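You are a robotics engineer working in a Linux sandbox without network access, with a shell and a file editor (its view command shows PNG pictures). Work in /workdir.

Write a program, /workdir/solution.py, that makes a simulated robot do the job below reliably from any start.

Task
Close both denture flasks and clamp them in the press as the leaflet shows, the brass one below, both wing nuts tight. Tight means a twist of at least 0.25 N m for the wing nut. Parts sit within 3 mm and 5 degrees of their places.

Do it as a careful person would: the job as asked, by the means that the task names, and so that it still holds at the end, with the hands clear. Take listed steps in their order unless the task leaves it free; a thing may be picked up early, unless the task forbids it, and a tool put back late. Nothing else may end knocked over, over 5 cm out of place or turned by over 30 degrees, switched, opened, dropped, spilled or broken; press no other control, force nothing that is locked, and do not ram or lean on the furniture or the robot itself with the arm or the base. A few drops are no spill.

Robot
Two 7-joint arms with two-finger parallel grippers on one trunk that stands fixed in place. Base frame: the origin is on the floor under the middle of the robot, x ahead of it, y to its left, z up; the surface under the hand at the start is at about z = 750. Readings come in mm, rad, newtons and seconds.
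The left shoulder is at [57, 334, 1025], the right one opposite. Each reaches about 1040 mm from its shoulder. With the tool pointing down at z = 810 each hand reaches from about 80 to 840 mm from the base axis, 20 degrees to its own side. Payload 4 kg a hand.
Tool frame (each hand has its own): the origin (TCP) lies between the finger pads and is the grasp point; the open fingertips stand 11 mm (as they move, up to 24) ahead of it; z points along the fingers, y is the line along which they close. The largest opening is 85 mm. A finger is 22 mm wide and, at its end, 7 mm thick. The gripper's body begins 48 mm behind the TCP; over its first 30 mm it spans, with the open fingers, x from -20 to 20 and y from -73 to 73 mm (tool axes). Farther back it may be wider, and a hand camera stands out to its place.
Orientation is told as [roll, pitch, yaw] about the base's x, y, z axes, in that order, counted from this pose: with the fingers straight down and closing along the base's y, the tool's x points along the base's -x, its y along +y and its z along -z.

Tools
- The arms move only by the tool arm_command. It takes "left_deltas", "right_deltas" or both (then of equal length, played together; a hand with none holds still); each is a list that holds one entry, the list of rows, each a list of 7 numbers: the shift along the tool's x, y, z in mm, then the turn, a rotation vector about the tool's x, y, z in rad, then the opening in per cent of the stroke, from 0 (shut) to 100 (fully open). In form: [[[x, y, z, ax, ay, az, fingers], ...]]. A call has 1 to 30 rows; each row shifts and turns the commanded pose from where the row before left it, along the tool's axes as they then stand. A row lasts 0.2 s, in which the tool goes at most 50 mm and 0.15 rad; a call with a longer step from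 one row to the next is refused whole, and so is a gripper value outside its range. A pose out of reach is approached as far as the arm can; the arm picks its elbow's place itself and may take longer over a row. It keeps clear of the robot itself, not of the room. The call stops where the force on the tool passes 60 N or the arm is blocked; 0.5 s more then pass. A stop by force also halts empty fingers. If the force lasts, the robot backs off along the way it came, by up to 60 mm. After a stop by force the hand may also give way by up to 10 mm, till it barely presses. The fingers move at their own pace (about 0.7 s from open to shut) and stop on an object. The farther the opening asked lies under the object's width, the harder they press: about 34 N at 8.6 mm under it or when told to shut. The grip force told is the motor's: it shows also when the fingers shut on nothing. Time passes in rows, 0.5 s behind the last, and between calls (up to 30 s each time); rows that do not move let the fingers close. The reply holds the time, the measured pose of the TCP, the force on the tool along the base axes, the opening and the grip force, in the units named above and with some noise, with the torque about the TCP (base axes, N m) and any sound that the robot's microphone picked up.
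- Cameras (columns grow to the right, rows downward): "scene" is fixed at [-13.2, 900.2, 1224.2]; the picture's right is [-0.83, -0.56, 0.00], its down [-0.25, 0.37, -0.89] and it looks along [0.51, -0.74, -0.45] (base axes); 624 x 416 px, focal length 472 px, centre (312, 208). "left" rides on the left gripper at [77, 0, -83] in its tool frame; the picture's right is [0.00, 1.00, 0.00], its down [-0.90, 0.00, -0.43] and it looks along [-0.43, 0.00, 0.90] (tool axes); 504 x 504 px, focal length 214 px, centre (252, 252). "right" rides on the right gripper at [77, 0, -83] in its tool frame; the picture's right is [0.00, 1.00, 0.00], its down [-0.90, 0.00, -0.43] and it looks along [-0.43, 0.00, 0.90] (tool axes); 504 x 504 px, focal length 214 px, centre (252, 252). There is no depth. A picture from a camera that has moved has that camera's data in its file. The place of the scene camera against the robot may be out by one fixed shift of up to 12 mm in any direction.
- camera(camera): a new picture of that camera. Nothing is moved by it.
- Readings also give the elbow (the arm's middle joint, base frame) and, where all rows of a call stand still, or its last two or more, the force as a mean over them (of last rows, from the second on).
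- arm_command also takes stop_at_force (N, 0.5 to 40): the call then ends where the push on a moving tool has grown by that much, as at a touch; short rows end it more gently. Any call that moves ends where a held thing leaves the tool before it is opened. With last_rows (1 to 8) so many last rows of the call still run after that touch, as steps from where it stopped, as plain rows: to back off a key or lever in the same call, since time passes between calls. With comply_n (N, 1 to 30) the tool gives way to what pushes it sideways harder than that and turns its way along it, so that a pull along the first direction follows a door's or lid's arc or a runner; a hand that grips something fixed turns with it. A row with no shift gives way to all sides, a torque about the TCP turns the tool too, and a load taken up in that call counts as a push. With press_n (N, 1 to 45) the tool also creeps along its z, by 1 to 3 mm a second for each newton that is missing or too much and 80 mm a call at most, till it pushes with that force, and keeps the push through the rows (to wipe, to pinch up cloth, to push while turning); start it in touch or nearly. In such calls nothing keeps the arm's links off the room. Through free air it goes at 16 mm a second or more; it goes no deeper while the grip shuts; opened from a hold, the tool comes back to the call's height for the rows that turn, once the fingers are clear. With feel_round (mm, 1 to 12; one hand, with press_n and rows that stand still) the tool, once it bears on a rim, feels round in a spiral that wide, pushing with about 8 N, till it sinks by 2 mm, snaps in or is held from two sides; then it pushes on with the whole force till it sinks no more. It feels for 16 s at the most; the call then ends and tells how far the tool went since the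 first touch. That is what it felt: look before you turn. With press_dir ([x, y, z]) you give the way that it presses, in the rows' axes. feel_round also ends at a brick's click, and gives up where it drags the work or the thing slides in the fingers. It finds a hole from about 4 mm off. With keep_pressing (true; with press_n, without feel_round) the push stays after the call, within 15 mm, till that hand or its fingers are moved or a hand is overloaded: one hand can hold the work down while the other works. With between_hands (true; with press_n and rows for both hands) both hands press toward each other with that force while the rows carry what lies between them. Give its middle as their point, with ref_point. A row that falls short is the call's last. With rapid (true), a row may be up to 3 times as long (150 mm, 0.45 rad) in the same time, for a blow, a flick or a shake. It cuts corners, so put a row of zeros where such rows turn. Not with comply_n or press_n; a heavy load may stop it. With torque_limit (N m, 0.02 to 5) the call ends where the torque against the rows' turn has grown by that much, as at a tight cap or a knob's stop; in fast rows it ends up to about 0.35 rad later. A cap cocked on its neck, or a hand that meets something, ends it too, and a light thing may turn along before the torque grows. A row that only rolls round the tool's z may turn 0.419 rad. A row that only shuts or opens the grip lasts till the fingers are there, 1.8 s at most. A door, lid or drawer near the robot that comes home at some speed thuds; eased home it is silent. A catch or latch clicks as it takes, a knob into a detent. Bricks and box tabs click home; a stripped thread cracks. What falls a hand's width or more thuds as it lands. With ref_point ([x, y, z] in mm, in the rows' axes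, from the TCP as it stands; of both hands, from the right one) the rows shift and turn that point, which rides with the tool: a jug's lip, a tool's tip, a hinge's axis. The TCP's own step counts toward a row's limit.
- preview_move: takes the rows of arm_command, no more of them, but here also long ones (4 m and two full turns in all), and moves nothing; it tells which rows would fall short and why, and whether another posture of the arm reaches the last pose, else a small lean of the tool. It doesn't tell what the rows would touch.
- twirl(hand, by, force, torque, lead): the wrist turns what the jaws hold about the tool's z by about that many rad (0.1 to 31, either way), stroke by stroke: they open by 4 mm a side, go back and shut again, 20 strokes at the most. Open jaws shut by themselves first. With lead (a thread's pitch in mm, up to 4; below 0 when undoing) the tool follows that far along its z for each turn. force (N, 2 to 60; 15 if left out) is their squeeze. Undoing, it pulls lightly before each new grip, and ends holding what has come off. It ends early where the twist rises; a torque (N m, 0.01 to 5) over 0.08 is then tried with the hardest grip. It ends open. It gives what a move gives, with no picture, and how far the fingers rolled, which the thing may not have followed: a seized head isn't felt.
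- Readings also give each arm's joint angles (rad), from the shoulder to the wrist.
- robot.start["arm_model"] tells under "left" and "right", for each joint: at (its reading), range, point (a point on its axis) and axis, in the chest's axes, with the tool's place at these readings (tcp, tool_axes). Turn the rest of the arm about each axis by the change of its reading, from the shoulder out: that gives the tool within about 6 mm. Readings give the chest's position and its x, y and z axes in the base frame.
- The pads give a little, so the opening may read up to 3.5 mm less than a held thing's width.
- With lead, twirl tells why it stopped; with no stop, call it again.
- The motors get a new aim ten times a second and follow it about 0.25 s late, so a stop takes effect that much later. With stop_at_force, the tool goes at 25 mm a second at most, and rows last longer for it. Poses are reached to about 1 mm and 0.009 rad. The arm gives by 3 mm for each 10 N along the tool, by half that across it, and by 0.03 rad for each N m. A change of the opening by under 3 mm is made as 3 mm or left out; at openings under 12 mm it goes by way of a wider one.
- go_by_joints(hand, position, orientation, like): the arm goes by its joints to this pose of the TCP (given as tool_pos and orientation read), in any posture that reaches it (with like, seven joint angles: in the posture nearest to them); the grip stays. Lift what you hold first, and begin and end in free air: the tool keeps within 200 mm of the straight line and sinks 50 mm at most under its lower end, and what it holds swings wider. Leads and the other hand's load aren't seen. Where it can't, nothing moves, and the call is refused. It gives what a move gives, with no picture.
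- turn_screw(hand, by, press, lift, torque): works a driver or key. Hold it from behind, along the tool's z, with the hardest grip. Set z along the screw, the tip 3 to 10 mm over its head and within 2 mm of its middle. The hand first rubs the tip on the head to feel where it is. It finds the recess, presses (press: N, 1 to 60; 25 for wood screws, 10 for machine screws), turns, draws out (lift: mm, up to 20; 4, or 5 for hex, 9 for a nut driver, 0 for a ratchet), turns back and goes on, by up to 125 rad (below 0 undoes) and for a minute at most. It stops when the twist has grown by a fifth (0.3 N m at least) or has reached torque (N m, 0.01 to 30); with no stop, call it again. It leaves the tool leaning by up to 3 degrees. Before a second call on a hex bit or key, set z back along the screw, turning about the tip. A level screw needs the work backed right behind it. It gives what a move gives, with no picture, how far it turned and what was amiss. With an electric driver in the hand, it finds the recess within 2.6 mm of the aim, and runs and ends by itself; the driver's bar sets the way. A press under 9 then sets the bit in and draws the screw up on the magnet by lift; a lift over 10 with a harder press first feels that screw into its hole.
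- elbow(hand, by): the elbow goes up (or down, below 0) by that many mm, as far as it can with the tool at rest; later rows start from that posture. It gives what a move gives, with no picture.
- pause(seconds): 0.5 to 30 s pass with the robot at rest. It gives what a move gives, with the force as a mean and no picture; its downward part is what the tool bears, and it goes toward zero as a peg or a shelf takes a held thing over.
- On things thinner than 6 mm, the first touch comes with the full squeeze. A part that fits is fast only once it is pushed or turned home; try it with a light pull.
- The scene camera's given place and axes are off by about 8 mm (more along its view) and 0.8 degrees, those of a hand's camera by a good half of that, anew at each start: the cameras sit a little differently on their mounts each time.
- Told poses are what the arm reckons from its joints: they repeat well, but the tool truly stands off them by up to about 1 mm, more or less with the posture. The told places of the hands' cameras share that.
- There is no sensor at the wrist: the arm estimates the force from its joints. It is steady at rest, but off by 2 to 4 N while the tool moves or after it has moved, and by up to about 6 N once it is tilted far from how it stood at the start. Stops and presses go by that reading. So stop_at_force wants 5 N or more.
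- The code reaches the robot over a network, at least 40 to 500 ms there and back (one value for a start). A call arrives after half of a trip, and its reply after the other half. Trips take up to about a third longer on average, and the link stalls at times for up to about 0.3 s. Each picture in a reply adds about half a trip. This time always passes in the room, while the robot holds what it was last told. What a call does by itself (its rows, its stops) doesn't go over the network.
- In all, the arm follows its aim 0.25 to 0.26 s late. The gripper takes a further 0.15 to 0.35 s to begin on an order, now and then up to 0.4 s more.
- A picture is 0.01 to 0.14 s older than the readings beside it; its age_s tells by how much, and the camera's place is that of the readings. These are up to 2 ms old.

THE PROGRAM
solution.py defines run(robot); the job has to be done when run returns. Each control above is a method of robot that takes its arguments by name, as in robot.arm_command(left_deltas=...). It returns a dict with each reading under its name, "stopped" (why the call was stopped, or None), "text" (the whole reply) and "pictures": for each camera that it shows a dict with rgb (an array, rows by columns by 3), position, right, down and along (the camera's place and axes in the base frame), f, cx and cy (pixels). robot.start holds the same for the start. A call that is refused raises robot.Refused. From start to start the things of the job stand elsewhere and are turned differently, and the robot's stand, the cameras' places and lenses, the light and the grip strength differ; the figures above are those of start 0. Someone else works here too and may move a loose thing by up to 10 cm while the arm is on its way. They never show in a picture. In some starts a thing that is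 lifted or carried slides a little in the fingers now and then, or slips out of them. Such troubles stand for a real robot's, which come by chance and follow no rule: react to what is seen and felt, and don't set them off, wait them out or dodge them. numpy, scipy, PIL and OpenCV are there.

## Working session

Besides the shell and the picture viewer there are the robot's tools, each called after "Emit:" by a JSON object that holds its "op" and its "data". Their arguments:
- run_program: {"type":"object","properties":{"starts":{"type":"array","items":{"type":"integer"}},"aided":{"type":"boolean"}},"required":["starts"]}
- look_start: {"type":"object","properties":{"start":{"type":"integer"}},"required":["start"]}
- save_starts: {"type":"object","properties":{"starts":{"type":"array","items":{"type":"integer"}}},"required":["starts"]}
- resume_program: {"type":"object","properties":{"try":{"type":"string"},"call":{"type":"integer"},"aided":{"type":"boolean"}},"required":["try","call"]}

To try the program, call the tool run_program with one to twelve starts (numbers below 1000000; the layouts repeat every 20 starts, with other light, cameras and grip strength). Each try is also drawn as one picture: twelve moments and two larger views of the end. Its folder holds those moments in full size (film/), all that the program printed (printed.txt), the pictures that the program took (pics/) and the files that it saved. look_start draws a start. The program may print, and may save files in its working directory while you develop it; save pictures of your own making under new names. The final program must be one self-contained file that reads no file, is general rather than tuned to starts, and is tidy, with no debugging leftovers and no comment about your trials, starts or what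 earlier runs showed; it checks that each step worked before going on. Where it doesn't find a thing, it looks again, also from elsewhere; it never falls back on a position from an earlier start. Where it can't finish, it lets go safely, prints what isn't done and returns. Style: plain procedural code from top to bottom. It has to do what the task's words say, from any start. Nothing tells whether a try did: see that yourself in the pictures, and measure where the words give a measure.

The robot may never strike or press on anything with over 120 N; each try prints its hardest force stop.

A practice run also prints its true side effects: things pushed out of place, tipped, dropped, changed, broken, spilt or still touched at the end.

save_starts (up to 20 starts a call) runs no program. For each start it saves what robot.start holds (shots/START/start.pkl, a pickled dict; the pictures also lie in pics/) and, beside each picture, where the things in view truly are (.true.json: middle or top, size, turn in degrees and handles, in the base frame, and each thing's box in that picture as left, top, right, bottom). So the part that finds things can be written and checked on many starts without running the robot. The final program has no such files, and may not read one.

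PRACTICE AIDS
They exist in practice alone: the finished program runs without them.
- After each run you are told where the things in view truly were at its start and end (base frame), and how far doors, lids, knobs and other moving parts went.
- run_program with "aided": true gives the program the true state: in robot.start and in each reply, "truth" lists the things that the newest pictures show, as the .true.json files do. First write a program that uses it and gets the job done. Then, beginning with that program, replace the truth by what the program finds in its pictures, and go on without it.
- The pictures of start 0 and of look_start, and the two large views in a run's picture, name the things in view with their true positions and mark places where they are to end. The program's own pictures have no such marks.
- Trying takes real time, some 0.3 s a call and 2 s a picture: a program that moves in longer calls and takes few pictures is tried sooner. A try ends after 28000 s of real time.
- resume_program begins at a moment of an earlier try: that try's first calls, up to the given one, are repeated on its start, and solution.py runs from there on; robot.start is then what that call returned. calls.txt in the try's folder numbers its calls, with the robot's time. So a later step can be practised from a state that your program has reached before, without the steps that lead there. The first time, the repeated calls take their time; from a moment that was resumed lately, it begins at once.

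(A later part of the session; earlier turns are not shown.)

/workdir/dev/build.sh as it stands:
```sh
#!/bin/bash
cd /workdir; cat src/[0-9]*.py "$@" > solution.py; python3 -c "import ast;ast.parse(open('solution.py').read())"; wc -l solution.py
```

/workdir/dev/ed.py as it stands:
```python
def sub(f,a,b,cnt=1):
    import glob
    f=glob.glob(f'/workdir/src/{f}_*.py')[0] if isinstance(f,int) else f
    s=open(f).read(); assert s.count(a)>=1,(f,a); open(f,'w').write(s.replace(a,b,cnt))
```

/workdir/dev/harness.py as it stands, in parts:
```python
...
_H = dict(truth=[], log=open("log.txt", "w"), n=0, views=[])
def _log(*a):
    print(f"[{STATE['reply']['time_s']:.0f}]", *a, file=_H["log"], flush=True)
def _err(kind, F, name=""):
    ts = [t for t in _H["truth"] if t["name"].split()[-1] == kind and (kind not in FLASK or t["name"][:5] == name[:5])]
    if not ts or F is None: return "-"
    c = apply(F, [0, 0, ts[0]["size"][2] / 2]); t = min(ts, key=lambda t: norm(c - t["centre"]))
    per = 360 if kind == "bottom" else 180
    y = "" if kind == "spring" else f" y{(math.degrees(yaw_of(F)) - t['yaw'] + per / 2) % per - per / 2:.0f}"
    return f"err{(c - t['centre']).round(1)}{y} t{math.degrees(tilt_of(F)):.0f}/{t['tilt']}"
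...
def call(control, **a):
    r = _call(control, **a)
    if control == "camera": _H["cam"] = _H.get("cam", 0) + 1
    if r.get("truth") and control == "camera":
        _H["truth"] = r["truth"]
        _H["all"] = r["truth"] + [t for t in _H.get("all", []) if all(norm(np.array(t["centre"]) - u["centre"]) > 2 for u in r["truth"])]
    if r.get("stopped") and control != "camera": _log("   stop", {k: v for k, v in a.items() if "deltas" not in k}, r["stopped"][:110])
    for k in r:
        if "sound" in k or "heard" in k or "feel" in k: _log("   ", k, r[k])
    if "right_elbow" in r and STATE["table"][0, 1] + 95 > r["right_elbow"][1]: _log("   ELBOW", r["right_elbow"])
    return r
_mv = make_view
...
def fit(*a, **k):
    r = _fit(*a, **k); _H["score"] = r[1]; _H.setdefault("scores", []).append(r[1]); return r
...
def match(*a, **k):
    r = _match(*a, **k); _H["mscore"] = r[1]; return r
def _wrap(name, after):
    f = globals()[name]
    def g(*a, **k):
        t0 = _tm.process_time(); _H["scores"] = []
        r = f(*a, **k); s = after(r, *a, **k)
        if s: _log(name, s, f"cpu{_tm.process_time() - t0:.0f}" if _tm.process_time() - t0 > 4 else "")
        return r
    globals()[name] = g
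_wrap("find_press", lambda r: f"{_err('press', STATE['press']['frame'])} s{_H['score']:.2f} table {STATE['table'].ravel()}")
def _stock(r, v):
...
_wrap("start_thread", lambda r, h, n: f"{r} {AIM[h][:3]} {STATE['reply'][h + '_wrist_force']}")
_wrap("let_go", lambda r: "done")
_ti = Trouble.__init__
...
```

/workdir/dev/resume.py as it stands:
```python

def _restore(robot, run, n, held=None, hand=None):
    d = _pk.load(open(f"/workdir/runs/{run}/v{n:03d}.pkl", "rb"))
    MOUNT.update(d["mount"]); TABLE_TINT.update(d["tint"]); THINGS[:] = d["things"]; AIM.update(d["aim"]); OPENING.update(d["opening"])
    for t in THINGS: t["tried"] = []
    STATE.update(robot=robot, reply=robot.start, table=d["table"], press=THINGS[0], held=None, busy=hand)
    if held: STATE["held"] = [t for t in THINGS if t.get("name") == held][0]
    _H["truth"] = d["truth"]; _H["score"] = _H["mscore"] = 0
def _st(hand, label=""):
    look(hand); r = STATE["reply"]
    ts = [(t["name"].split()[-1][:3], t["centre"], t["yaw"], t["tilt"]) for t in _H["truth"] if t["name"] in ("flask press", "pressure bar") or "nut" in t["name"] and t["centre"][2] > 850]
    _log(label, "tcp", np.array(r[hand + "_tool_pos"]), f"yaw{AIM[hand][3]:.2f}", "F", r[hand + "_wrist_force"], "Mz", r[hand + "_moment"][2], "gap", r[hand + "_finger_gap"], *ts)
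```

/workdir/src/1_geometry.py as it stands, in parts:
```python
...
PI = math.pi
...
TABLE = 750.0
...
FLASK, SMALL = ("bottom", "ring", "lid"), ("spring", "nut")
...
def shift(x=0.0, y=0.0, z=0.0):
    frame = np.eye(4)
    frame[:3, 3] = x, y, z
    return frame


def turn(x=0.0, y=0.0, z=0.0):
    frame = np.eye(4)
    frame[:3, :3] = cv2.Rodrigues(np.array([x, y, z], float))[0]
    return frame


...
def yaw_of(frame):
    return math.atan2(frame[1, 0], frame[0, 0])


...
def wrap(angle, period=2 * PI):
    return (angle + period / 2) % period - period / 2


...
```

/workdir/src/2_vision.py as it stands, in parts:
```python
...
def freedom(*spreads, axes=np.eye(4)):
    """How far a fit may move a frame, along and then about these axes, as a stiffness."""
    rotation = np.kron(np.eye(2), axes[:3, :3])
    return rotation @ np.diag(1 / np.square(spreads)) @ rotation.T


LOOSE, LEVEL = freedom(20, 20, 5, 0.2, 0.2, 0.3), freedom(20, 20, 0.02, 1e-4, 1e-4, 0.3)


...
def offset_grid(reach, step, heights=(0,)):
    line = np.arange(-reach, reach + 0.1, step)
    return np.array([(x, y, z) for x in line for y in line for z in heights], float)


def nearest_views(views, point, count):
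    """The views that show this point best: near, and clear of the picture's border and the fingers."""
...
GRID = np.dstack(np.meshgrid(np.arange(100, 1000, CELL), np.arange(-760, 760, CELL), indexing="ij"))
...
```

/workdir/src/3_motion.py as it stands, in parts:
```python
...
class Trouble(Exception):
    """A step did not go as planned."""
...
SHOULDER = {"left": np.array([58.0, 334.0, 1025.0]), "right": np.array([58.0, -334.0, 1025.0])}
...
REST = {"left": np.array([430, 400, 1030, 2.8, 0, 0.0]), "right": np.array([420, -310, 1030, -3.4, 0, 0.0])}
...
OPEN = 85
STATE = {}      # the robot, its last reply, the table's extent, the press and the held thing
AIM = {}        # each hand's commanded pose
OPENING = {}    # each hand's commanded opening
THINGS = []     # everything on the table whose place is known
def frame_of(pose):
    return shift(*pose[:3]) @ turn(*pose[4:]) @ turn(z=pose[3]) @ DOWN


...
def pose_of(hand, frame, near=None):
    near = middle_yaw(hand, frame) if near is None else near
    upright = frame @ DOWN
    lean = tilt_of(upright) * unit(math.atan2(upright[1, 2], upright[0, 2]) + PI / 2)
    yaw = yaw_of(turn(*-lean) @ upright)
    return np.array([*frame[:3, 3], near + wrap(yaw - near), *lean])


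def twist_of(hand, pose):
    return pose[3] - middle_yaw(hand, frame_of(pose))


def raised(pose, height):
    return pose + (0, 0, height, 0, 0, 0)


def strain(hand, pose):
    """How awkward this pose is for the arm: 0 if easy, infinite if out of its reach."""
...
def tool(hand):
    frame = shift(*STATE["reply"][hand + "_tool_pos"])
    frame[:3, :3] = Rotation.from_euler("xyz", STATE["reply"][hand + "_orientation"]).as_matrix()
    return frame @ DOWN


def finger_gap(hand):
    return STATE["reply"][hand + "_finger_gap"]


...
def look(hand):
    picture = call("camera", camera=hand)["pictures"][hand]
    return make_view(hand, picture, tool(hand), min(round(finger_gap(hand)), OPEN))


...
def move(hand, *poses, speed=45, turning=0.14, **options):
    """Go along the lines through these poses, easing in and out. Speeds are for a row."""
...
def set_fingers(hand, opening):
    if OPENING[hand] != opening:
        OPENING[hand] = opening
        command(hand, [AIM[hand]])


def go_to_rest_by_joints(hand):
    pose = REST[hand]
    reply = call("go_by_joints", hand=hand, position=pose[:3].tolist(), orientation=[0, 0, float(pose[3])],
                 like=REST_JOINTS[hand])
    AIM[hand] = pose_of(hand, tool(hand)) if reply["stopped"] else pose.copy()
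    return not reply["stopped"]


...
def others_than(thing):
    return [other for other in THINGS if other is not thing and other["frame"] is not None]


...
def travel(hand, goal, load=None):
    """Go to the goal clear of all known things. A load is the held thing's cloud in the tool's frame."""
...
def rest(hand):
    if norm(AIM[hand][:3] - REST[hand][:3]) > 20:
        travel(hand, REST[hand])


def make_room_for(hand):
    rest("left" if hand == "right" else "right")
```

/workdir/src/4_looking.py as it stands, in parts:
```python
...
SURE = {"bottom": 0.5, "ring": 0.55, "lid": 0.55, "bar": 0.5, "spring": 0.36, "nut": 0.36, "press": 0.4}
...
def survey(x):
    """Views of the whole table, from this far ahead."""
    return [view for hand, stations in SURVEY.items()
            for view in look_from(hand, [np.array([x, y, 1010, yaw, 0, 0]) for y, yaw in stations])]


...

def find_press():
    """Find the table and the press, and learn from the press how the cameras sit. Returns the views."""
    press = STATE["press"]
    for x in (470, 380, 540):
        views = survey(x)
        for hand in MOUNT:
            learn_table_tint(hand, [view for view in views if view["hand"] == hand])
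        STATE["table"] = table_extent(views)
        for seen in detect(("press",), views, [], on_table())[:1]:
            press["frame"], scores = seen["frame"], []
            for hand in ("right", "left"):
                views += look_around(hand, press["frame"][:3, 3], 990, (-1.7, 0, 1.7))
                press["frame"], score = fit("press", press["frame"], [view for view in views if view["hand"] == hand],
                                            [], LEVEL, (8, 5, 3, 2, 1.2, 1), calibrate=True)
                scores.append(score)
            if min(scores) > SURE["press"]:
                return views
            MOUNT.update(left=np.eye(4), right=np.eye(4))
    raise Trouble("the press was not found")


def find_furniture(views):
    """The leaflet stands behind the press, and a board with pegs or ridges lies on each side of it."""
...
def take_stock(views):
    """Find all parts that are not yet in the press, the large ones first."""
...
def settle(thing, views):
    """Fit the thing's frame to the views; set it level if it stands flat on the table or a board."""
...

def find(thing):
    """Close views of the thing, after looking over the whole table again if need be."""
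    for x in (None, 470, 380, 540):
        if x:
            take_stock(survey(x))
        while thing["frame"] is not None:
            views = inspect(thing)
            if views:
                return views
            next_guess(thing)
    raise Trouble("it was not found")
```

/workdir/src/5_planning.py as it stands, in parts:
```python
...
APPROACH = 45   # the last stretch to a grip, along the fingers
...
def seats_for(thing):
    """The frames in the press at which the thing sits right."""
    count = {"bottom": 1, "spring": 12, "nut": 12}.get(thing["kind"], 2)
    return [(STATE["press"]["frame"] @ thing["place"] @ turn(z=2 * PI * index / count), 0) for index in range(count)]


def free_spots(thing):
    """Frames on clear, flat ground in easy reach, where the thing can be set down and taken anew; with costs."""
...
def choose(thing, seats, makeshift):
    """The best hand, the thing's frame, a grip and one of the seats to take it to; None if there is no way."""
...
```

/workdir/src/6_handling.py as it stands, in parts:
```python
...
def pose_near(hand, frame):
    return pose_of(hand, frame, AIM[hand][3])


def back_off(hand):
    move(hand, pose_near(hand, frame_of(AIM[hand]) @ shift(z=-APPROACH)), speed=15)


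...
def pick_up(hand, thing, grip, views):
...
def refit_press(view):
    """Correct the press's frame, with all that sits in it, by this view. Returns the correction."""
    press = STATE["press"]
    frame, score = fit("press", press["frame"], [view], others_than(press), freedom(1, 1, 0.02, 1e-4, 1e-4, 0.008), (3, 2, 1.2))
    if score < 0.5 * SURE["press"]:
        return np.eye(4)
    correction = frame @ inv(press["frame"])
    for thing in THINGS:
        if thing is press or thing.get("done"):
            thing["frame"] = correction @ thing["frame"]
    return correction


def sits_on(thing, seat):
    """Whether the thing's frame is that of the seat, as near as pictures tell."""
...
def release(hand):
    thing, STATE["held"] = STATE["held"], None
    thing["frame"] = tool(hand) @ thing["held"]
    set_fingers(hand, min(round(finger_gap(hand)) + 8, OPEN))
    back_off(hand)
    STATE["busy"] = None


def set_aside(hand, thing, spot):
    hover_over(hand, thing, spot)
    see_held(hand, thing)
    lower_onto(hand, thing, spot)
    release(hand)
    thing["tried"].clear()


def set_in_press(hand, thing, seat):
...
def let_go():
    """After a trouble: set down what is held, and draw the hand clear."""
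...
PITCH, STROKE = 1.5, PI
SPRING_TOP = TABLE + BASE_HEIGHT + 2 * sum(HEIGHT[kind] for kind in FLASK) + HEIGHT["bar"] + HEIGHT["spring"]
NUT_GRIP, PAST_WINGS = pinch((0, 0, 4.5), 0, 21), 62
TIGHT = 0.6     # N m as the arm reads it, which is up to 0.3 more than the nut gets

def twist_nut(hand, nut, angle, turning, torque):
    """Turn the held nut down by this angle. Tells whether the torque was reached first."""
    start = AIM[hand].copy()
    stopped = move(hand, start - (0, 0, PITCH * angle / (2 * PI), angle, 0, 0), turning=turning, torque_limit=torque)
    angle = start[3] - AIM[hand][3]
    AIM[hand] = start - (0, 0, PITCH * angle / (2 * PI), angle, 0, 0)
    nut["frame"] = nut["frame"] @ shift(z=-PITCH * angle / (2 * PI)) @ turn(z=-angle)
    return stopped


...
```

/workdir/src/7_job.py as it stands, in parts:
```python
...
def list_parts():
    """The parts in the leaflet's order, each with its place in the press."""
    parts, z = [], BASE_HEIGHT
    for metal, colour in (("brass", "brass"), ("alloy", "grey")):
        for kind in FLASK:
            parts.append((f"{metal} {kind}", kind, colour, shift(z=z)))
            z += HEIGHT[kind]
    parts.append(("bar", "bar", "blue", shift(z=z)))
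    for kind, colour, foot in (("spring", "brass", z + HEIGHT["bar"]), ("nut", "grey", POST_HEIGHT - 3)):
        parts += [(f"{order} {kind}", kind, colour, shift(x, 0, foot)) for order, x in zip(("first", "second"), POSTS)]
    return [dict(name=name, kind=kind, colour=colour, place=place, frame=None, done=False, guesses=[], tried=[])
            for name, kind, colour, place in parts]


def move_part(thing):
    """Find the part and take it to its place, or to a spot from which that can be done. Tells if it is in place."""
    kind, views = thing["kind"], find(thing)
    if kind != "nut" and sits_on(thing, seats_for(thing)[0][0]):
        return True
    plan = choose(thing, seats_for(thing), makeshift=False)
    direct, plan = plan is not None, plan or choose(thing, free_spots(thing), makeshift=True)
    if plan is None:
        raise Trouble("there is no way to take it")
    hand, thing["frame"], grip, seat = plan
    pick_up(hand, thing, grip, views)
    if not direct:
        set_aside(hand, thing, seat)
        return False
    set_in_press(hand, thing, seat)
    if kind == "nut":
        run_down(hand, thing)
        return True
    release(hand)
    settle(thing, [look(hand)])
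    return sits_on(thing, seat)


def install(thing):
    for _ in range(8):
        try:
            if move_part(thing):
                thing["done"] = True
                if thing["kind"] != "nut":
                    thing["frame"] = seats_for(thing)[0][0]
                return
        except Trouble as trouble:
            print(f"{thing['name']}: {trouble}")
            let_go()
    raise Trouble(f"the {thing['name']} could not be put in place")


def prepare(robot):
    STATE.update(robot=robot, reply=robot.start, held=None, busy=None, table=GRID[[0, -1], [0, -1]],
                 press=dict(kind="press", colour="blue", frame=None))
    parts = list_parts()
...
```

```bash
cd /workdir; python3 - <<'E'
s=open('src/6_handling.py').read()
s=s[:s.index('def twist_nut')]+'''def screwed(frame, angle):
    return frame @ shift(z=-PITCH * angle / (2 * PI)) @ turn(z=-angle)


def twist_nut(hand, nut, turning):
    """Turn the held nut down to the end of the wrist's stroke. Tells whether it got tight first."""
    start, grip = AIM[hand][3], inv(nut["frame"]) @ frame_of(AIM[hand])
    angles = np.linspace(0, twist_of(hand, AIM[hand]) + STROKE / 2, 9)[1:]
    tight = move(hand, *[pose_of(hand, screwed(nut["frame"], angle) @ grip, start - angle) for angle in angles],
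                 turning=turning, torque_limit=TIGHT)
    nut["frame"] = screwed(nut["frame"], start - AIM[hand][3])
    return tight


def start_thread(hand, nut):
    """Give the nut its first turn, and tell whether it then holds against a pull."""
    AIM[hand] = pose_near(hand, tool(hand))
    nut["frame"] = shift(*nut["frame"][:2, 3], TABLE + nut["place"][2, 3]) @ turn(z=yaw_of(nut["frame"]))
    twist_nut(hand, nut, 0.3)
    relaxed = AIM[hand].copy()
    move(hand, raised(relaxed, 1))
    if not move(hand, raised(relaxed, 6), speed=1, stop_at_force=7):
        return False
    move(hand, relaxed)
    STATE["held"], nut["done"] = None, True
    return True


def beside_wings(hand, nut):
    """The pose to take the nut in, with the wrist near the start of its stroke."""
    pose = pose_of(hand, nut["frame"] @ NUT_GRIP["frame"])
    twist = twist_of(hand, pose)
    return pose + (0, 0, 0, 0.6 + wrap(twist - 0.6, PI) - twist, 0, 0)


def take_nut(hand, nut):
    set_fingers(hand, PAST_WINGS)
    move(hand, beside_wings(hand, nut), turning=0.4)
    set_fingers(hand, 0)
    if not 16 < finger_gap(hand) < 36:
        raise Trouble("the grip on the nut missed")


def leave_nut(hand):
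    set_fingers(hand, PAST_WINGS)
    back_off(hand)
    STATE["busy"] = None


def run_down(hand, nut):
    """Turn the nut down till it is just over its spring."""
    while nut["frame"][2, 3] > SPRING_TOP + PITCH:
        take_nut(hand, nut)
        if twist_nut(hand, nut, 0.4):
            break
    leave_nut(hand)
'''
open('src/6_handling.py','w').write(s)
E
cat > /tmp/e.py <<'E'
def run(robot):
    _restore(robot, "030_start20", 13); h = "left"
    A, B = [t for t in THINGS if t["kind"] == "nut"]
    A["frame"] = shift(455.5, 181.2, 925) @ turn(z=math.radians(-119)); B["frame"] = shift(455.5, 49, 925) @ turn(z=math.radians(-135))
    def S(label):
        look(h); r = STATE["reply"]
        _log(label, f"yaw{math.degrees(AIM[h][3]):.0f} F{r[h + '_wrist_force']} Mz{r[h + '_moment'][2]} gap{r[h + '_finger_gap']}", *[(t["name"].split()[-1][:3], *t["centre"], t["yaw"], t["tilt"])[1:] for t in _H["truth"] if t["name"] in ("flask press", "pressure bar") or "nut" in t["name"]])
    for nut, n in ((B, 4), (A, 4), (B, 4), (A, 4)):
        travel(h, raised(beside_wings(h, nut), APPROACH)); tight = False
        for k in range(n):
            take_nut(h, nut)
            for half in range(2):
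                start = AIM[h].copy()
                tight = move(h, start - (0, 0, 0.375, PI / 2, 0, 0), turning=0.15, torque_limit=0.6)
                nut["frame"] = screwed(nut["frame"], start[3] - AIM[h][3]); S(f"{nut['name'][:3]} {tight} z{nut['frame'][2,3]:.1f}")
                if tight: break
            if tight: break
        leave_nut(h)
E
dev/build.sh dev/harness.py dev/resume.py /tmp/e.py; tail -1 runs/030_start20/calls.txt
```

```text
1534 solution.py
380 856.8 s camera
```

Emit:
{"op": "resume_program", "data": {"try": "030_start20", "call": 380, "aided": true}}

```text
start 20: the program ran to its end; ended at 972 s after 58 calls; force stops 0; side effects: none; picture: runs/031_start20/film.png
truly, at the start (base frame, mm): flask press middle [455.0, 115.0, 843.0], turned -90.0 degrees; brass flask bottom middle [318.0, 453.0, 778.0], turned -89.0 degrees; brass flask ring middle [574.0, 505.0, 772.0], turned -12.0 degrees; brass flask lid middle [461.0, 314.0, 766.0], turned 17.0 degrees; alloy flask bottom middle [295.0, 126.0, 770.0], turned -40.0 degrees; alloy flask ring middle [279.0, -65.0, 775.0], turned -4.0 degrees; alloy flask lid middle [524.0, -237.0, 766.0], turned -108.0 degrees; pressure bar middle [314.0, -260.0, 770.0], turned 114.0 degrees; press spring middle [380.0, 562.0, 761.0], turned 32.0 degrees; press spring middle [566.0, 44.0, 761.0], turned 133.0 degrees; wing nut middle [297.0, 557.0, 759.0], turned 12.0 degrees; wing nut middle [363.0, 246.0, 771.0], turned -69.0 degrees; left flask board middle [403.0, 384.0, 760.0], turned -89.0 degrees; flask press leaflet middle [739.0, 102.0, 883.0], turned -91.0 degrees; right flask board middle [412.0, -157.0, 758.0], turned -94.0 degrees
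truly, at the end (base frame, mm): flask press middle [455.0, 115.0, 843.0], turned -90.0 degrees; brass flask bottom middle [455.0, 115.0, 786.0], turned -90.0 degrees; brass flask ring middle [456.0, 115.0, 807.0], turned -90.0 degrees; brass flask lid middle [456.0, 115.0, 826.0], turned 90.0 degrees; alloy flask bottom middle [455.0, 115.0, 848.0], turned -90.0 degrees; alloy flask ring middle [455.0, 114.0, 869.0], turned -90.0 degrees; alloy flask lid middle [455.0, 114.0, 888.0], turned -90.0 degrees; pressure bar middle [455.0, 115.0, 896.0], turned 90.0 degrees; press spring middle [456.0, 48.0, 912.0], turned 35.0 degrees; press spring middle [456.0, 181.0, 913.0], turned 137.0 degrees; wing nut middle [455.0, 49.0, 936.0], turned 57.0 degrees; wing nut middle [455.0, 181.0, 937.0], turned -61.0 degrees; right flask board middle [412.0, -157.0, 758.0], turned -94.0 degrees; left flask board middle [403.0, 384.0, 760.0], turned -89.0 degrees; flask press leaflet middle [739.0, 102.0, 883.0], turned -91.0 degrees
```

```bash
cd /workdir; grep -v "stop " runs/031_start20/log.txt | sed 's/\.0,/,/g' | cut -c1-220 | head -40
```

```text
[870] sec False z924.6 yaw135 F[3.1, -5, 2.8] Mz-0.01 gap20.6 (455, 115, 843, -90, 0) (456, 115, 896, 90, 0) (455, 49, 938, 106, 0) (455, 181, 938, -119, 0)
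[873] sec False z924.2 yaw45 F[-1, -3.5, 2.2] Mz-0.08 gap20.6 (455, 115, 843, -90, 0) (456, 115, 896, 90, 0) (455, 49, 938, 17, 0) (455, 181, 938, -119, 0)
[884] sec False z923.9 yaw135 F[2.4, -3.9, 2.4] Mz0.05 gap20.6 (455, 115, 843, -90, 0) (456, 115, 896, 90, 0) (455, 49, 937, -73, 0) (455, 181, 938, -119, 0)
[888] sec False z923.5 yaw45 F[-1.9, -3.5, 1.1] Mz0.09 gap20.6 (455, 115, 843, -90, 0) (456, 115, 896, 90, 0) (455, 49, 937, -163, 0) (455, 181, 938, -119, 0)
[898] sec False z923.1 yaw135 F[-1, -2.9, 1.7] Mz0.16 gap20.3 (455, 115, 843, -90, 0) (456, 115, 896, 90, 1) (455, 49, 937, 120, 0) (455, 181, 938, -119, 0)
[902] sec False z922.8 yaw45 F[1.4, -0.9, 2.4] Mz0.29 gap21.3 (455, 115, 843, -90, 0) (456, 114, 896, 90, 1) (455, 49, 936, 79, 0) (455, 181, 938, -119, 0)
[912] sec True z922.7 yaw206 F[2, -0.5, 2.0] Mz0.0 gap20.6 (455, 115, 843, -90, 0) (455, 114, 896, 90, 1) (455, 49, 936, 59, 0) (455, 181, 938, -119, 0)
[924] fir False z924.6 yaw151 F[3.9, -3.5, 2.8] Mz0.06 gap20.6 (455, 115, 843, -90, 0) (455, 114, 896, 90, 1) (455, 49, 936, 60, 0) (455, 181, 938, 151, 0)
[928] fir False z924.2 yaw61 F[5.8, 1, 0.7] Mz0.08 gap20.6 (455, 115, 843, -90, 0) (455, 114, 896, 90, 0) (455, 49, 936, 60, 0) (455, 181, 937, 69, 0)
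[939] fir False z923.9 yaw151 F[0.2, -2.6, -0.3] Mz0.22 gap21.3 (455, 115, 843, -90, 0) (455, 114, 896, 90, 0) (455, 49, 936, 60, 0) (455, 181, 937, 6, 0)
[943] fir True z923.7 yaw109 F[1.4, 1, 0.9] Mz-0.25 gap20.6 (455, 115, 843, -90, 0) (455, 115, 896, 90, 0) (455, 49, 936, 60, 0) (455, 181, 937, -38, 0)
[955] sec True z922.7 yaw203 F[0.9, -0.8, 1.9] Mz-0.19 gap20.6 (455, 115, 843, -90, 0) (455, 115, 896, 90, 0) (455, 49, 936, 57, 0) (455, 181, 937, -38, 0)
[968] fir True z923.6 yaw85 F[-0.4, -1.8, 1.1] Mz-0.04 gap20.6 (455, 115, 843, -90, 0) (455, 115, 896, 90, 0) (455, 49, 936, 57, 0) (455, 181, 937, -61, 0)
```

```bash
cd /workdir; cat > /tmp/e.py <<'E'
def run(robot):
    _restore(robot, "030_start20", 13); h = "left"
    A, B = [t for t in THINGS if t["kind"] == "nut"]
    A["frame"] = shift(455.5, 181.2, 925) @ turn(z=math.radians(-119)); B["frame"] = shift(455.5, 49, 925) @ turn(z=math.radians(-135))
    def S(label):
        look(h); r = STATE["reply"]; p = [t for t in _H["truth"] if t["name"] == "flask press"][0]
        _log(label, f"yaw{math.degrees(AIM[h][3]):.0f} Mz{r[h + '_moment'][2]} gap{r[h + '_finger_gap']} press{p['yaw']}", *[t["yaw"] for t in _H["truth"] if "nut" in t["name"]], [t["tilt"] for t in _H["truth"] if "bar" in t["name"]])
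        return abs(p["yaw"] + 90) > 6
    travel(h, raised(beside_wings(h, A), APPROACH))
    take_nut(h, A); twist_nut(h, A, 0.3); S("A")
    leave_nut(h)
    travel(h, raised(beside_wings(h, B), APPROACH))
    take_nut(h, B); twist_nut(h, B, 0.3); S("B"); take_nut(h, B)
    for k in range(40):
        if twist_of(h, AIM[h]) < -2.2:
            take_nut(h, B); S("regrip")
        a = 0.5 if k < 3 else 0.2
        move(h, AIM[h] - (0, 0, a * 0.24, a, 0, 0), turning=0.1); B["frame"] = screwed(B["frame"], a)
        if S(f"z{B['frame'][2,3]:.2f}") or finger_gap(h) > 32: break
    leave_nut(h)
E
dev/build.sh dev/harness.py dev/resume.py /tmp/e.py
```

```text
1536 solution.py
```

Emit:
{"op": "resume_program", "data": {"try": "030_start20", "call": 380, "aided": true}}

```text
start 20: the program ran to its end; ended at 984 s after 90 calls; force stops 0; side effects: none; picture: runs/032_start20/film.png
truly, at the start (base frame, mm): flask press middle [455.0, 115.0, 843.0], turned -90.0 degrees; brass flask bottom middle [318.0, 453.0, 778.0], turned -89.0 degrees; brass flask ring middle [574.0, 505.0, 772.0], turned -12.0 degrees; brass flask lid middle [461.0, 314.0, 766.0], turned 17.0 degrees; alloy flask bottom middle [295.0, 126.0, 770.0], turned -40.0 degrees; alloy flask ring middle [279.0, -65.0, 775.0], turned -4.0 degrees; alloy flask lid middle [524.0, -237.0, 766.0], turned -108.0 degrees; pressure bar middle [314.0, -260.0, 770.0], turned 114.0 degrees; press spring middle [380.0, 562.0, 761.0], turned 32.0 degrees; press spring middle [566.0, 44.0, 761.0], turned 133.0 degrees; wing nut middle [297.0, 557.0, 759.0], turned 12.0 degrees; wing nut middle [363.0, 246.0, 771.0], turned -69.0 degrees; left flask board middle [403.0, 384.0, 760.0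], turned -89.0 degrees; flask press leaflet middle [739.0, 102.0, 883.0], turned -91.0 degrees; right flask board middle [412.0, -157.0, 758.0], turned -94.0 degrees
truly, at the end (base frame, mm): flask press middle [459.0, 118.0, 843.0], turned -97.0 degrees; brass flask bottom middle [459.0, 118.0, 786.0], turned -96.0 degrees; brass flask ring middle [460.0, 117.0, 807.0], turned -97.0 degrees; brass flask lid middle [460.0, 117.0, 826.0], turned 83.0 degrees; alloy flask bottom middle [459.0, 117.0, 848.0], turned -96.0 degrees; alloy flask ring middle [459.0, 117.0, 869.0], turned -96.0 degrees; alloy flask lid middle [459.0, 116.0, 888.0], turned -96.0 degrees; pressure bar middle [459.0, 117.0, 896.0], turned 83.0 degrees; press spring middle [452.0, 51.0, 912.0], turned 28.0 degrees; press spring middle [467.0, 183.0, 913.0], turned 130.0 degrees; wing nut middle [451.0, 52.0, 936.0], turned 22.0 degrees; wing nut middle [467.0, 183.0, 937.0], turned 37.0 degrees; right flask board middle [412.0, -157.0, 758.0], turned -94.0 degrees; flask press leaflet middle [739.0, 102.0, 883.0], turned -91.0 degrees; left flask board middle [403.0, 384.0, 760.0], turned -89.0 degrees
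```

```bash
cd /workdir; sed 's/\.0 / /g' runs/032_start20/log.txt | cut -c1-120 | head -50
```

```text
[872] A yaw44 Mz0.15 gap20.6 press-90 -164 44 [0]
[889] B yaw29 Mz0.01 gap20.6 press-90 0 43 [0]
[899] z924.06 yaw180 Mz0.09 gap20.6 press-90 -28 43 [0]
[902] z923.94 yaw152 Mz-0.03 gap20.6 press-90 -57 43 [0]
[904] z923.83 yaw123 Mz-0.05 gap20.6 press-90 -86 43 [0]
[907] z923.78 yaw112 Mz-0.08 gap20.6 press-90 -97 43 [0]
[909] z923.73 yaw100 Mz0.04 gap20.6 press-90 -108 43 [0]
[911] z923.68 yaw89 Mz0.04 gap20.6 press-90 -120 43 [0]
[913] z923.63 yaw77 Mz-0.02 gap20.6 press-90 -131 43 [0]
[915] z923.59 yaw66 Mz-0.01 gap20.6 press-90 -142 43 [0]
[917] z923.54 yaw54 Mz0.08 gap20.6 press-90 -154 43 [0]
[919] z923.49 yaw43 Mz0.14 gap20.6 press-90 -165 43 [0]
[922] z923.44 yaw31 Mz0.09 gap20.6 press-90 -176 43 [0]
[924] z923.40 yaw20 Mz0.04 gap20.6 press-90 172 43 [0]
[926] z923.35 yaw9 Mz0.05 gap20.6 press-90 161 43 [0]
[928] z923.30 yaw-3 Mz0.1 gap20.3 press-90 159 43 [0]
[930] z923.25 yaw-14 Mz0.2 gap20.3 press-90 151 43 [0]
[937] regrip yaw166 Mz-0.05 gap20.3 press-90 151 43 [0]
[939] z923.20 yaw154 Mz-0.07 gap20.3 press-90 140 43 [0]
[941] z923.16 yaw143 Mz-0.14 gap20.3 press-90 130 43 [0]
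[943] z923.11 yaw131 Mz0.1 gap20.3 press-90 120 43 [0]
[945] z923.06 yaw120 Mz0.09 gap20.6 press-90 112 43 [0]
[948] z923.01 yaw108 Mz0.05 gap20.6 press-90 112 43 [0]
[950] z922.97 yaw97 Mz0.01 gap20.3 press-90 112 43 [0]
[952] z922.92 yaw85 Mz0.23 gap20.6 press-90 107 43 [0]
[954] z922.87 yaw74 Mz0.17 gap20.6 press-90 106 43 [0]
[956] z922.82 yaw62 Mz0.37 gap20.6 press-90 98 43 [0]
[958] z922.78 yaw51 Mz0.43 gap20.6 press-90 87 43 [0]
[960] z922.73 yaw40 Mz0.45 gap20.6 press-90 76 43 [0]
[962] z922.68 yaw28 Mz0.59 gap20.6 press-90 65 43 [0]
[965] z922.63 yaw17 Mz0.67 gap21.3 press-90 54 43 [0]
[967] z922.58 yaw5 Mz0.61 gap21.3 press-90 43 43 [0]
[969] z922.54 yaw-6 Mz0.62 gap21.3 press-90 32 43 [0]
[971] z922.49 yaw-18 Mz1.83 gap24.8 press-90 28 43 [0]
[978] regrip yaw162 Mz1.12 gap26.2 press-90 28 44 [0]
[980] z922.44 yaw151 Mz1.63 gap29 press-97 22 37 [0]
```

```bash
cd /workdir
python3 - <<'E'
exec(open('dev/ed.py').read())
s=open('src/6_handling.py').read()
s+='''

def tighten(nut):
    """Give the nut up to two strokes. Tells whether it was tight already."""
    hand = min(SHOULDER, key=lambda side: strain(side, raised(beside_wings(side, nut), APPROACH)))
    make_room_for(hand)
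    set_fingers(hand, PAST_WINGS)
    travel(hand, raised(beside_wings(hand, nut), 30))
    view = look(hand)
    refit_press(view)
    frame, score = match("nut", [nut["frame"] @ turn(z=lag) for lag in np.arange(-0.3, 1, 0.15)], offset_grid(2, 1),
                         [view], others_than(nut), freedom(1, 1, 0.02, 1e-4, 1e-4, 0.2))
    if score < 0.6 * SURE["nut"]:
        raise Trouble("it is not seen on its post")
    nut["frame"] = shift(*nut["frame"][:3, 3]) @ turn(z=yaw_of(frame))
    before, STATE["busy"] = nut["frame"][2, 3], hand
    for _ in range(2):
        take_nut(hand, nut)
        tight = twist_nut(hand, nut, 0.14)
        if tight:
            break
    leave_nut(hand)
    return tight and before - nut["frame"][2, 3] < PITCH / 5
'''
open('src/6_handling.py','w').write(s)
sub(6,'''    if score < 0.5 * SURE["press"]:
        return np.eye(4)
    correction = frame @ inv(press["frame"])
    for thing in THINGS:
        if thing is press or thing.get("done"):
            thing["frame"] = correction @ thing["frame"]
    return correction
''','''    if score < 0.7 * SURE["press"]:
        STATE["stale"] = True
        raise Trouble("the press is not where it was")
    return shift_press(frame)
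''')
sub(4,'''def find_press():''','''def shift_press(frame):
    """Note this frame for the press, with all that sits in it. Returns the change."""
    press = STATE["press"]
    change = frame @ inv(press["frame"])
    for thing in THINGS:
        if thing is press or thing.get("done"):
            thing["frame"] = change @ thing["frame"]
    return change


def find_press():''')
sub(4,'''                press["frame"], score = fit("press", press["frame"], [view for view in views if view["hand"] == hand],
                                            [], LEVEL, (8, 5, 3, 2, 1.2, 1), calibrate=True)
                scores.append(score)
''','''                press["frame"], _ = fit("press", press["frame"], [view for view in views if view["hand"] == hand],
                                        [], LEVEL, (8, 5, 3, 2, 1.2, 1), calibrate=True)
                scores += [fit("press", press["frame"], [view], [], FIXED, (1.2,))[1] for view in views[-3:]]
''')
sub(2,'''LOOSE, LEVEL = freedom(20, 20, 5, 0.2, 0.2, 0.3), freedom(20, 20, 0.02, 1e-4, 1e-4, 0.3)
''','''LOOSE = freedom(20, 20, 5, 0.2, 0.2, 0.3)
LEVEL = freedom(20, 20, 0.02, 1e-4, 1e-4, 0.3)
FIXED = freedom(0.02, 0.02, 0.02, 1e-4, 1e-4, 1e-4)
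''')
sub(4,'''def find(thing):
    """Close views of the thing, after looking over the whole table again if need be."""
    for x in (None, 470, 380, 540):
        if x:
            take_stock(survey(x))
''','''def look_again(x):
    """Survey the table anew: things may have been moved, the press too."""
    views, press = survey(x), STATE["press"]
    stack = [thing for thing in THINGS if thing.get("done")]
    frame, score = fit("press", press["frame"], views, stack, LEVEL)
    if score < SURE["press"]:
        frames = [press["frame"] @ turn(z=yaw) for yaw in np.arange(-0.9, 0.91, 0.1)]
        frame, score = match("press", frames, offset_grid(120, 4), nearest_views(views, frame[:3, 3], 4), [], LEVEL)
    if score > 0.7 * SURE["press"]:
        shift_press(frame)
    take_stock(views)
    STATE["stale"] = False


def find(thing):
    """Close views of the thing, after looking over the whole table again if need be."""
    for x in (None, 470, 380, 540):
        if x:
            look_again(x)
''')
s=open('src/7_job.py').read()
s=s[:s.index('def move_part')]+'''def move_part(thing):
    """Find the part and take it to its place, or to a spot from which that can be done."""
    kind, views = thing["kind"], find(thing)
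    if kind == "nut" or not sits_on(thing, seats_for(thing)[0][0]):
        plan = choose(thing, seats_for(thing), makeshift=False)
        direct, plan = plan is not None, plan or choose(thing, free_spots(thing), makeshift=True)
        if plan is None:
            raise Trouble("there is no way to take it")
        hand, thing["frame"], grip, seat = plan
        pick_up(hand, thing, grip, views)
        if not direct:
            return set_aside(hand, thing, seat)
        set_in_press(hand, thing, seat)
        if kind == "nut":
            return run_down(hand, thing)
        release(hand)
        if settle(thing, [look(hand)]) < 0.6 * SURE[kind] or not sits_on(thing, seat):
            raise Trouble("it does not lie right")
    thing.update(done=True, frame=seats_for(thing)[0][0])


def attempt(step, thing):
    """Run the step. After a trouble, get the hands free; after two, look at everything anew."""
    try:
        if STATE["stale"]:
            look_again(470)
        return step(thing)
    except Trouble as trouble:
        print(f"{thing['name']}: {trouble}")
        thing["troubles"] += 1
        STATE["stale"] |= thing["troubles"] % 2 == 0
        let_go()


def install(thing):
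    for _ in range(10):
        attempt(move_part, thing)
        if thing["done"]:
            return
    raise Trouble(f"the {thing['name']} could not be put in place")


def clamp(nuts):
    """Tighten the nuts in turn, till neither gives any more."""
    for _ in range(10):
        if all([attempt(tighten, nut) for nut in nuts]):
            return
    raise Trouble("the nuts could not be tightened")


def prepare(robot):
    STATE.update(robot=robot, reply=robot.start, held=None, busy=None, stale=False, table=GRID[[0, -1], [0, -1]],
                 press=dict(kind="press", colour="blue", frame=None))
    parts = list_parts()
    THINGS[:] = [STATE["press"], *parts]
    for hand in ("right", "left"):
        OPENING[hand] = OPEN
        go_to_rest_by_joints(hand)
    return parts


def run(robot):
    parts = prepare(robot)
    try:
        views = find_press()
        find_furniture(views)
        take_stock(views)
        for thing in parts:
            install(thing)
        clamp(parts[:-3:-1])
        print("Both flasks are clamped in the press and both nuts are tight.")
    except Trouble as trouble:
        print(f"Stopped: {trouble}. Not done:", *[thing["name"] + "," for thing in parts if not thing["done"]], "tightening")
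    for hand in REST:
        rest(hand)
'''
s=s.replace('guesses=[], tried=[])','guesses=[], tried=[], troubles=0)')
open('src/7_job.py','w').write(s)
sub('dev/harness.py','''_wrap("let_go"''','''def _nuts(): return " ".join(f"({t['centre'][2]:.0f},{t['yaw']:.0f})" for t in sorted(_H["truth"], key=lambda t: t["centre"][1]) if "nut" in t["name"] and t["centre"][2] > 900)
_wrap("tighten", lambda r, n: f"{n['name']} {r} m{_H['mscore']:.2f} z{n['frame'][2, 3]:.2f} {_nuts()}")
_wrap("twist_nut", lambda r, h, n, t: f"{r} Mz{STATE['reply'][h + '_moment'][2]} gap{finger_gap(h)} F{STATE['reply'][h + '_wrist_force']}" if r or t < 0.2 else "")
_wrap("look_again", lambda r, x: f"{_err('press', STATE['press']['frame'])}")
_wrap("let_go"''')
sub('dev/harness.py','''s{_H['score']:.2f} table''','''s{np.array(_H['scores'][-8:]).round(2).tolist()} table''')
sub('dev/harness.py','''        _H["truth"] = r["truth"]
''','''        _H["truth"] = r["truth"]
        for t in r["truth"]:
            old = [u for u in _H.get("all", []) if u["name"] == t["name"]]
            busy = [q for q in THINGS if q.get("tried") and not q["done"] and q["kind"] == t["name"].split()[-1]]
            if old and not busy and t["centre"][2] < 850 and len(old) >= (2 if t["name"].split()[-1] in SMALL else 1) and min(norm(np.array(t["centre"]) - u["centre"]) for u in old) > 6:
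                _log("MOVED", t["name"], old[0]["centre"], "->", t["centre"], t.get("yaw"), t.get("tilt"))
''')
sub('dev/resume.py','t["tried"] = []','t["tried"] = []; t["troubles"] = 0')
sub('dev/resume.py','held=None, busy=hand','held=None, stale=False, busy=hand')
E
dev/build.sh dev/harness.py
```

```text
1574 solution.py
```

Emit:
{"op": "run_program", "data": {"starts": [21,26,7,22], "aided": true}}

```text
start 21: the program ran to its end; ended at 553 s after 237 calls; force stops 0; side effects: none; picture: runs/033_start21/film.png
truly, at the start (base frame, mm): flask press middle [516.0, 95.0, 843.0], turned -85.0 degrees; brass flask bottom middle [314.0, 481.0, 778.0], turned 165.0 degrees; brass flask ring middle [522.0, 508.0, 775.0], turned 38.0 degrees; brass flask lid middle [528.0, 271.0, 766.0], turned 90.0 degrees; alloy flask bottom middle [307.0, -132.0, 778.0], turned -170.0 degrees; alloy flask ring middle [521.0, -155.0, 775.0], turned -156.0 degrees; alloy flask lid middle [502.0, -336.0, 766.0], turned -66.0 degrees; pressure bar middle [329.0, -341.0, 766.0], turned -108.0 degrees; press spring middle [408.0, 229.0, 760.0], turned 175.0 degrees; press spring middle [348.0, 58.0, 761.0], turned -125.0 degrees; wing nut middle [362.0, 352.0, 771.0], turned -170.0 degrees; wing nut middle [327.0, 213.0, 763.0], turned -59.0 degrees; left flask board middle [455.0, 390.0, 760.0], turned -90.0 degrees; right flask board middle [458.0, -196.0, 758.0], turned -87.0 degrees; flask press leaflet middle [757.0, 139.0, 883.0], turned -88.0 degrees
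truly, at the end (base frame, mm): flask press middle [516.0, 95.0, 843.0], turned -85.0 degrees; brass flask bottom middle [516.0, 95.0, 786.0], turned -85.0 degrees; brass flask ring middle [517.0, 95.0, 807.0], turned -85.0 degrees; brass flask lid middle [516.0, 95.0, 826.0], turned 95.0 degrees; alloy flask bottom middle [516.0, 95.0, 848.0], turned -84.0 degrees; alloy flask ring middle [516.0, 95.0, 869.0], turned 95.0 degrees; alloy flask lid middle [516.0, 96.0, 888.0], turned 95.0 degrees; pressure bar middle [516.0, 96.0, 896.0], turned -85.0 degrees; press spring middle [429.0, -9.0, 761.0], turned 36.0 degrees; press spring middle [510.0, 161.0, 913.0], turned -130.0 degrees; wing nut middle [362.0, 352.0, 771.0], turned -170.0 degrees; wing nut middle [327.0, 213.0, 763.0], turned -59.0 degrees; left flask board middle [455.0, 390.0, 760.0], turned -90.0 degrees; right flask board middle [458.0, -196.0, 758.0], turned -87.0 degrees
second spring: it has been moved
second spring: the press is not where it was
second spring: left hand out of reach, approached as far as the arm can
second spring: left hand out of reach, approached as far as the arm can
second spring: left hand out of reach, approached as far as the arm can
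second spring: left hand out of reach, approached as far as the arm can
second spring: left hand out of reach, approached as far as the arm can
second spring: left hand out of reach, approached as far as the arm can
second spring: left hand out of reach, approached as far as the arm can
second spring: left hand out of reach, approached as far as the arm can
Stopped: the second spring could not be put in place. Not done: second spring, first nut, second nut, tightening

start 26: the program ran to its end; ended at 1056 s after 475 calls; force stops 0; side effects: none; picture: runs/033_start26/film.png
truly, at the start (base frame, mm): flask press middle [582.0, 105.0, 843.0], turned -97.0 degrees; brass flask bottom middle [343.0, 421.0, 778.0], turned -17.0 degrees; brass flask ring middle [599.0, 493.0, 775.0], turned -172.0 degrees; brass flask lid middle [581.0, 309.0, 766.0], turned 144.0 degrees; alloy flask bottom middle [388.0, -60.0, 778.0], turned -47.0 degrees; alloy flask ring middle [613.0, -83.0, 775.0], turned 75.0 degrees; alloy flask lid middle [651.0, -299.0, 766.0], turned 158.0 degrees; pressure bar middle [369.0, -229.0, 764.0], turned 92.0 degrees; press spring middle [354.0, 192.0, 761.0], turned -159.0 degrees; press spring middle [469.0, 109.0, 761.0], turned -1.0 degrees; wing nut middle [333.0, 66.0, 763.0], turned -72.0 degrees; wing nut middle [340.0, 289.0, 771.0], turned 162.0 degrees; right flask board middle [505.0, -171.0, 758.0], turned -89.0 degrees; left flask board middle [480.0, 396.0, 760.0], turned -93.0 degrees
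truly, at the end (base frame, mm): flask press middle [582.0, 105.0, 843.0], turned -97.0 degrees; brass flask bottom middle [582.0, 105.0, 786.0], turned -97.0 degrees; brass flask ring middle [582.0, 104.0, 807.0], turned 83.0 degrees; brass flask lid middle [583.0, 105.0, 826.0], turned 83.0 degrees; alloy flask bottom middle [582.0, 105.0, 848.0], turned -97.0 degrees; alloy flask ring middle [583.0, 105.0, 869.0], turned -97.0 degrees; alloy flask lid middle [583.0, 104.0, 888.0], turned 83.0 degrees; pressure bar middle [582.0, 105.0, 896.0], turned -97.0 degrees; press spring middle [573.0, 39.0, 912.0], turned 180.0 degrees; press spring middle [590.0, 170.0, 913.0], turned -24.0 degrees; wing nut middle [590.0, 170.0, 937.0], turned 84.0 degrees; wing nut middle [573.0, 39.0, 936.0], turned 67.0 degrees; left flask board middle [480.0, 396.0, 760.0], turned -93.0 degrees; right flask board middle [505.0, -171.0, 758.0], turned -89.0 degrees
first spring: it has been moved
second nut: there is no way to take it
second nut: arm_command was refused: row 1 steps farther than a row can; nothing moved
first nut: arm_command was refused: row 1 steps farther than a row can; nothing moved
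second nut: arm_command was refused: row 2 steps farther than a row can; nothing moved
first nut: arm_command was refused: row 2 steps farther than a row can; nothing moved
Both flasks are clamped in the press and both nuts are tight.

start 7: the program ran to its end; ended at 1317 s after 572 calls; force stops 0; side effects: none; picture: runs/033_start7/film.png
truly, at the start (base frame, mm): flask press middle [475.0, 129.0, 843.0], turned -79.0 degrees; brass flask bottom middle [349.0, 593.0, 775.0], turned 102.0 degrees; brass flask ring middle [534.0, 544.0, 775.0], turned 102.0 degrees; brass flask lid middle [522.0, 361.0, 766.0], turned 143.0 degrees; alloy flask bottom middle [317.0, -318.0, 778.0], turned 100.0 degrees; alloy flask ring middle [541.0, -114.0, 775.0], turned -90.0 degrees; alloy flask lid middle [556.0, -317.0, 766.0], turned -132.0 degrees; pressure bar middle [430.0, -310.0, 767.0], turned 98.0 degrees; press spring middle [337.0, 460.0, 769.0], turned -76.0 degrees; press spring middle [352.0, 79.0, 761.0], turned 61.0 degrees; wing nut middle [326.0, 153.0, 763.0], turned -130.0 degrees; wing nut middle [347.0, 295.0, 771.0], turned 65.0 degrees; left flask board middle [465.0, 429.0, 760.0], turned -91.0 degrees; right flask board middle [457.0, -184.0, 758.0], turned -90.0 degrees; flask press leaflet middle [785.0, 105.0, 883.0], turned -92.0 degrees
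truly, at the end (base frame, mm): flask press middle [475.0, 129.0, 843.0], turned -80.0 degrees; brass flask bottom middle [476.0, 129.0, 786.0], turned -80.0 degrees; brass flask ring middle [476.0, 129.0, 807.0], turned 100.0 degrees; brass flask lid middle [475.0, 129.0, 826.0], turned 100.0 degrees; alloy flask bottom middle [475.0, 129.0, 848.0], turned -80.0 degrees; alloy flask ring middle [475.0, 129.0, 869.0], turned -80.0 degrees; alloy flask lid middle [476.0, 128.0, 888.0], turned -80.0 degrees; pressure bar middle [475.0, 129.0, 896.0], turned 101.0 degrees; press spring middle [487.0, 63.0, 913.0], turned -68.0 degrees; press spring middle [463.0, 193.0, 913.0], turned 49.0 degrees; wing nut middle [463.0, 194.0, 937.0], turned 27.0 degrees; wing nut middle [487.0, 64.0, 937.0], turned 103.0 degrees; left flask board middle [465.0, 429.0, 760.0], turned -91.0 degrees; right flask board middle [457.0, -184.0, 758.0], turned -90.0 degrees
second nut: arm_command was refused: row 1 steps farther than a row can; nothing moved
first nut: arm_command was refused: row 1 steps farther than a row can; nothing moved
second nut: arm_command was refused: row 1 steps farther than a row can; nothing moved
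first nut: stopped in row 12 (right hand): the arm was blocked (upper arm on something outside)
second nut: stopped in row 14 (right hand): the arm was blocked (upper arm on something outside)
first nut: stopped in row 16 (right hand): the arm was blocked (upper arm on something outside)
second nut: stopped in row 1 (right hand): the arm was blocked (upper arm on something outside)
first nut: arm_command was refused: row 3 steps farther than a row can; nothing moved
first nut: arm_command was refused: row 3 steps farther than a row can; nothing moved
second nut: arm_command was refused: row 3 steps farther than a row can; nothing moved
first nut: arm_command was refused: row 3 steps farther than a row can; nothing moved
second nut: arm_command was refused: row 3 steps farther than a row can; nothing moved
first nut: arm_command was refused: row 3 steps farther than a row can; nothing moved
Stopped: the nuts could not be tightened. Not done: tightening

start 22: the program ran to its end; ended at 1030 s after 438 calls; force stops 0; side effects: none; picture: runs/033_start22/film.png
truly, at the start (base frame, mm): flask press middle [588.0, 64.0, 843.0], turned -99.0 degrees; brass flask bottom middle [332.0, 472.0, 778.0], turned -167.0 degrees; brass flask ring middle [571.0, 419.0, 775.0], turned -94.0 degrees; brass flask lid middle [570.0, 278.0, 766.0], turned -94.0 degrees; alloy flask bottom middle [381.0, -170.0, 778.0], turned 58.0 degrees; alloy flask ring middle [571.0, -119.0, 775.0], turned -34.0 degrees; alloy flask lid middle [586.0, -288.0, 766.0], turned 175.0 degrees; pressure bar middle [389.0, -338.0, 767.0], turned 81.0 degrees; press spring middle [746.0, 407.0, 761.0], turned 39.0 degrees; press spring middle [579.0, 182.0, 760.0], turned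 170.0 degrees; wing nut middle [445.0, 121.0, 763.0], turned 85.0 degrees; wing nut middle [445.0, 31.0, 763.0], turned 112.0 degrees; right flask board middle [505.0, -210.0, 758.0], turned -90.0 degrees; left flask board middle [482.0, 355.0, 760.0], turned -94.0 degrees; flask press leaflet middle [834.0, 95.0, 883.0], turned -79.0 degrees
truly, at the end (base frame, mm): flask press middle [588.0, 64.0, 843.0], turned -99.0 degrees; brass flask bottom middle [588.0, 64.0, 786.0], turned -99.0 degrees; brass flask ring middle [589.0, 63.0, 807.0], turned -99.0 degrees; brass flask lid middle [589.0, 63.0, 826.0], turned -99.0 degrees; alloy flask bottom middle [588.0, 63.0, 848.0], turned -99.0 degrees; alloy flask ring middle [588.0, 63.0, 869.0], turned -99.0 degrees; alloy flask lid middle [587.0, 63.0, 888.0], turned -99.0 degrees; pressure bar middle [588.0, 64.0, 896.0], turned -99.0 degrees; press spring middle [598.0, 129.0, 913.0], turned 23.0 degrees; press spring middle [577.0, -2.0, 912.0], turned 56.0 degrees; wing nut middle [598.0, 129.0, 937.0], turned -59.0 degrees; wing nut middle [577.0, -2.0, 936.0], turned 94.0 degrees; left flask board middle [482.0, 355.0, 760.0], turned -94.0 degrees; right flask board middle [505.0, -210.0, 758.0], turned -90.0 degrees
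first nut: arm_command was refused: row 1 steps farther than a row can; nothing moved
second nut: arm_command was refused: row 3 steps farther than a row can; nothing moved
first nut: arm_command was refused: row 3 steps farther than a row can; nothing moved
Both flasks are clamped in the press and both nuts are tight.
```

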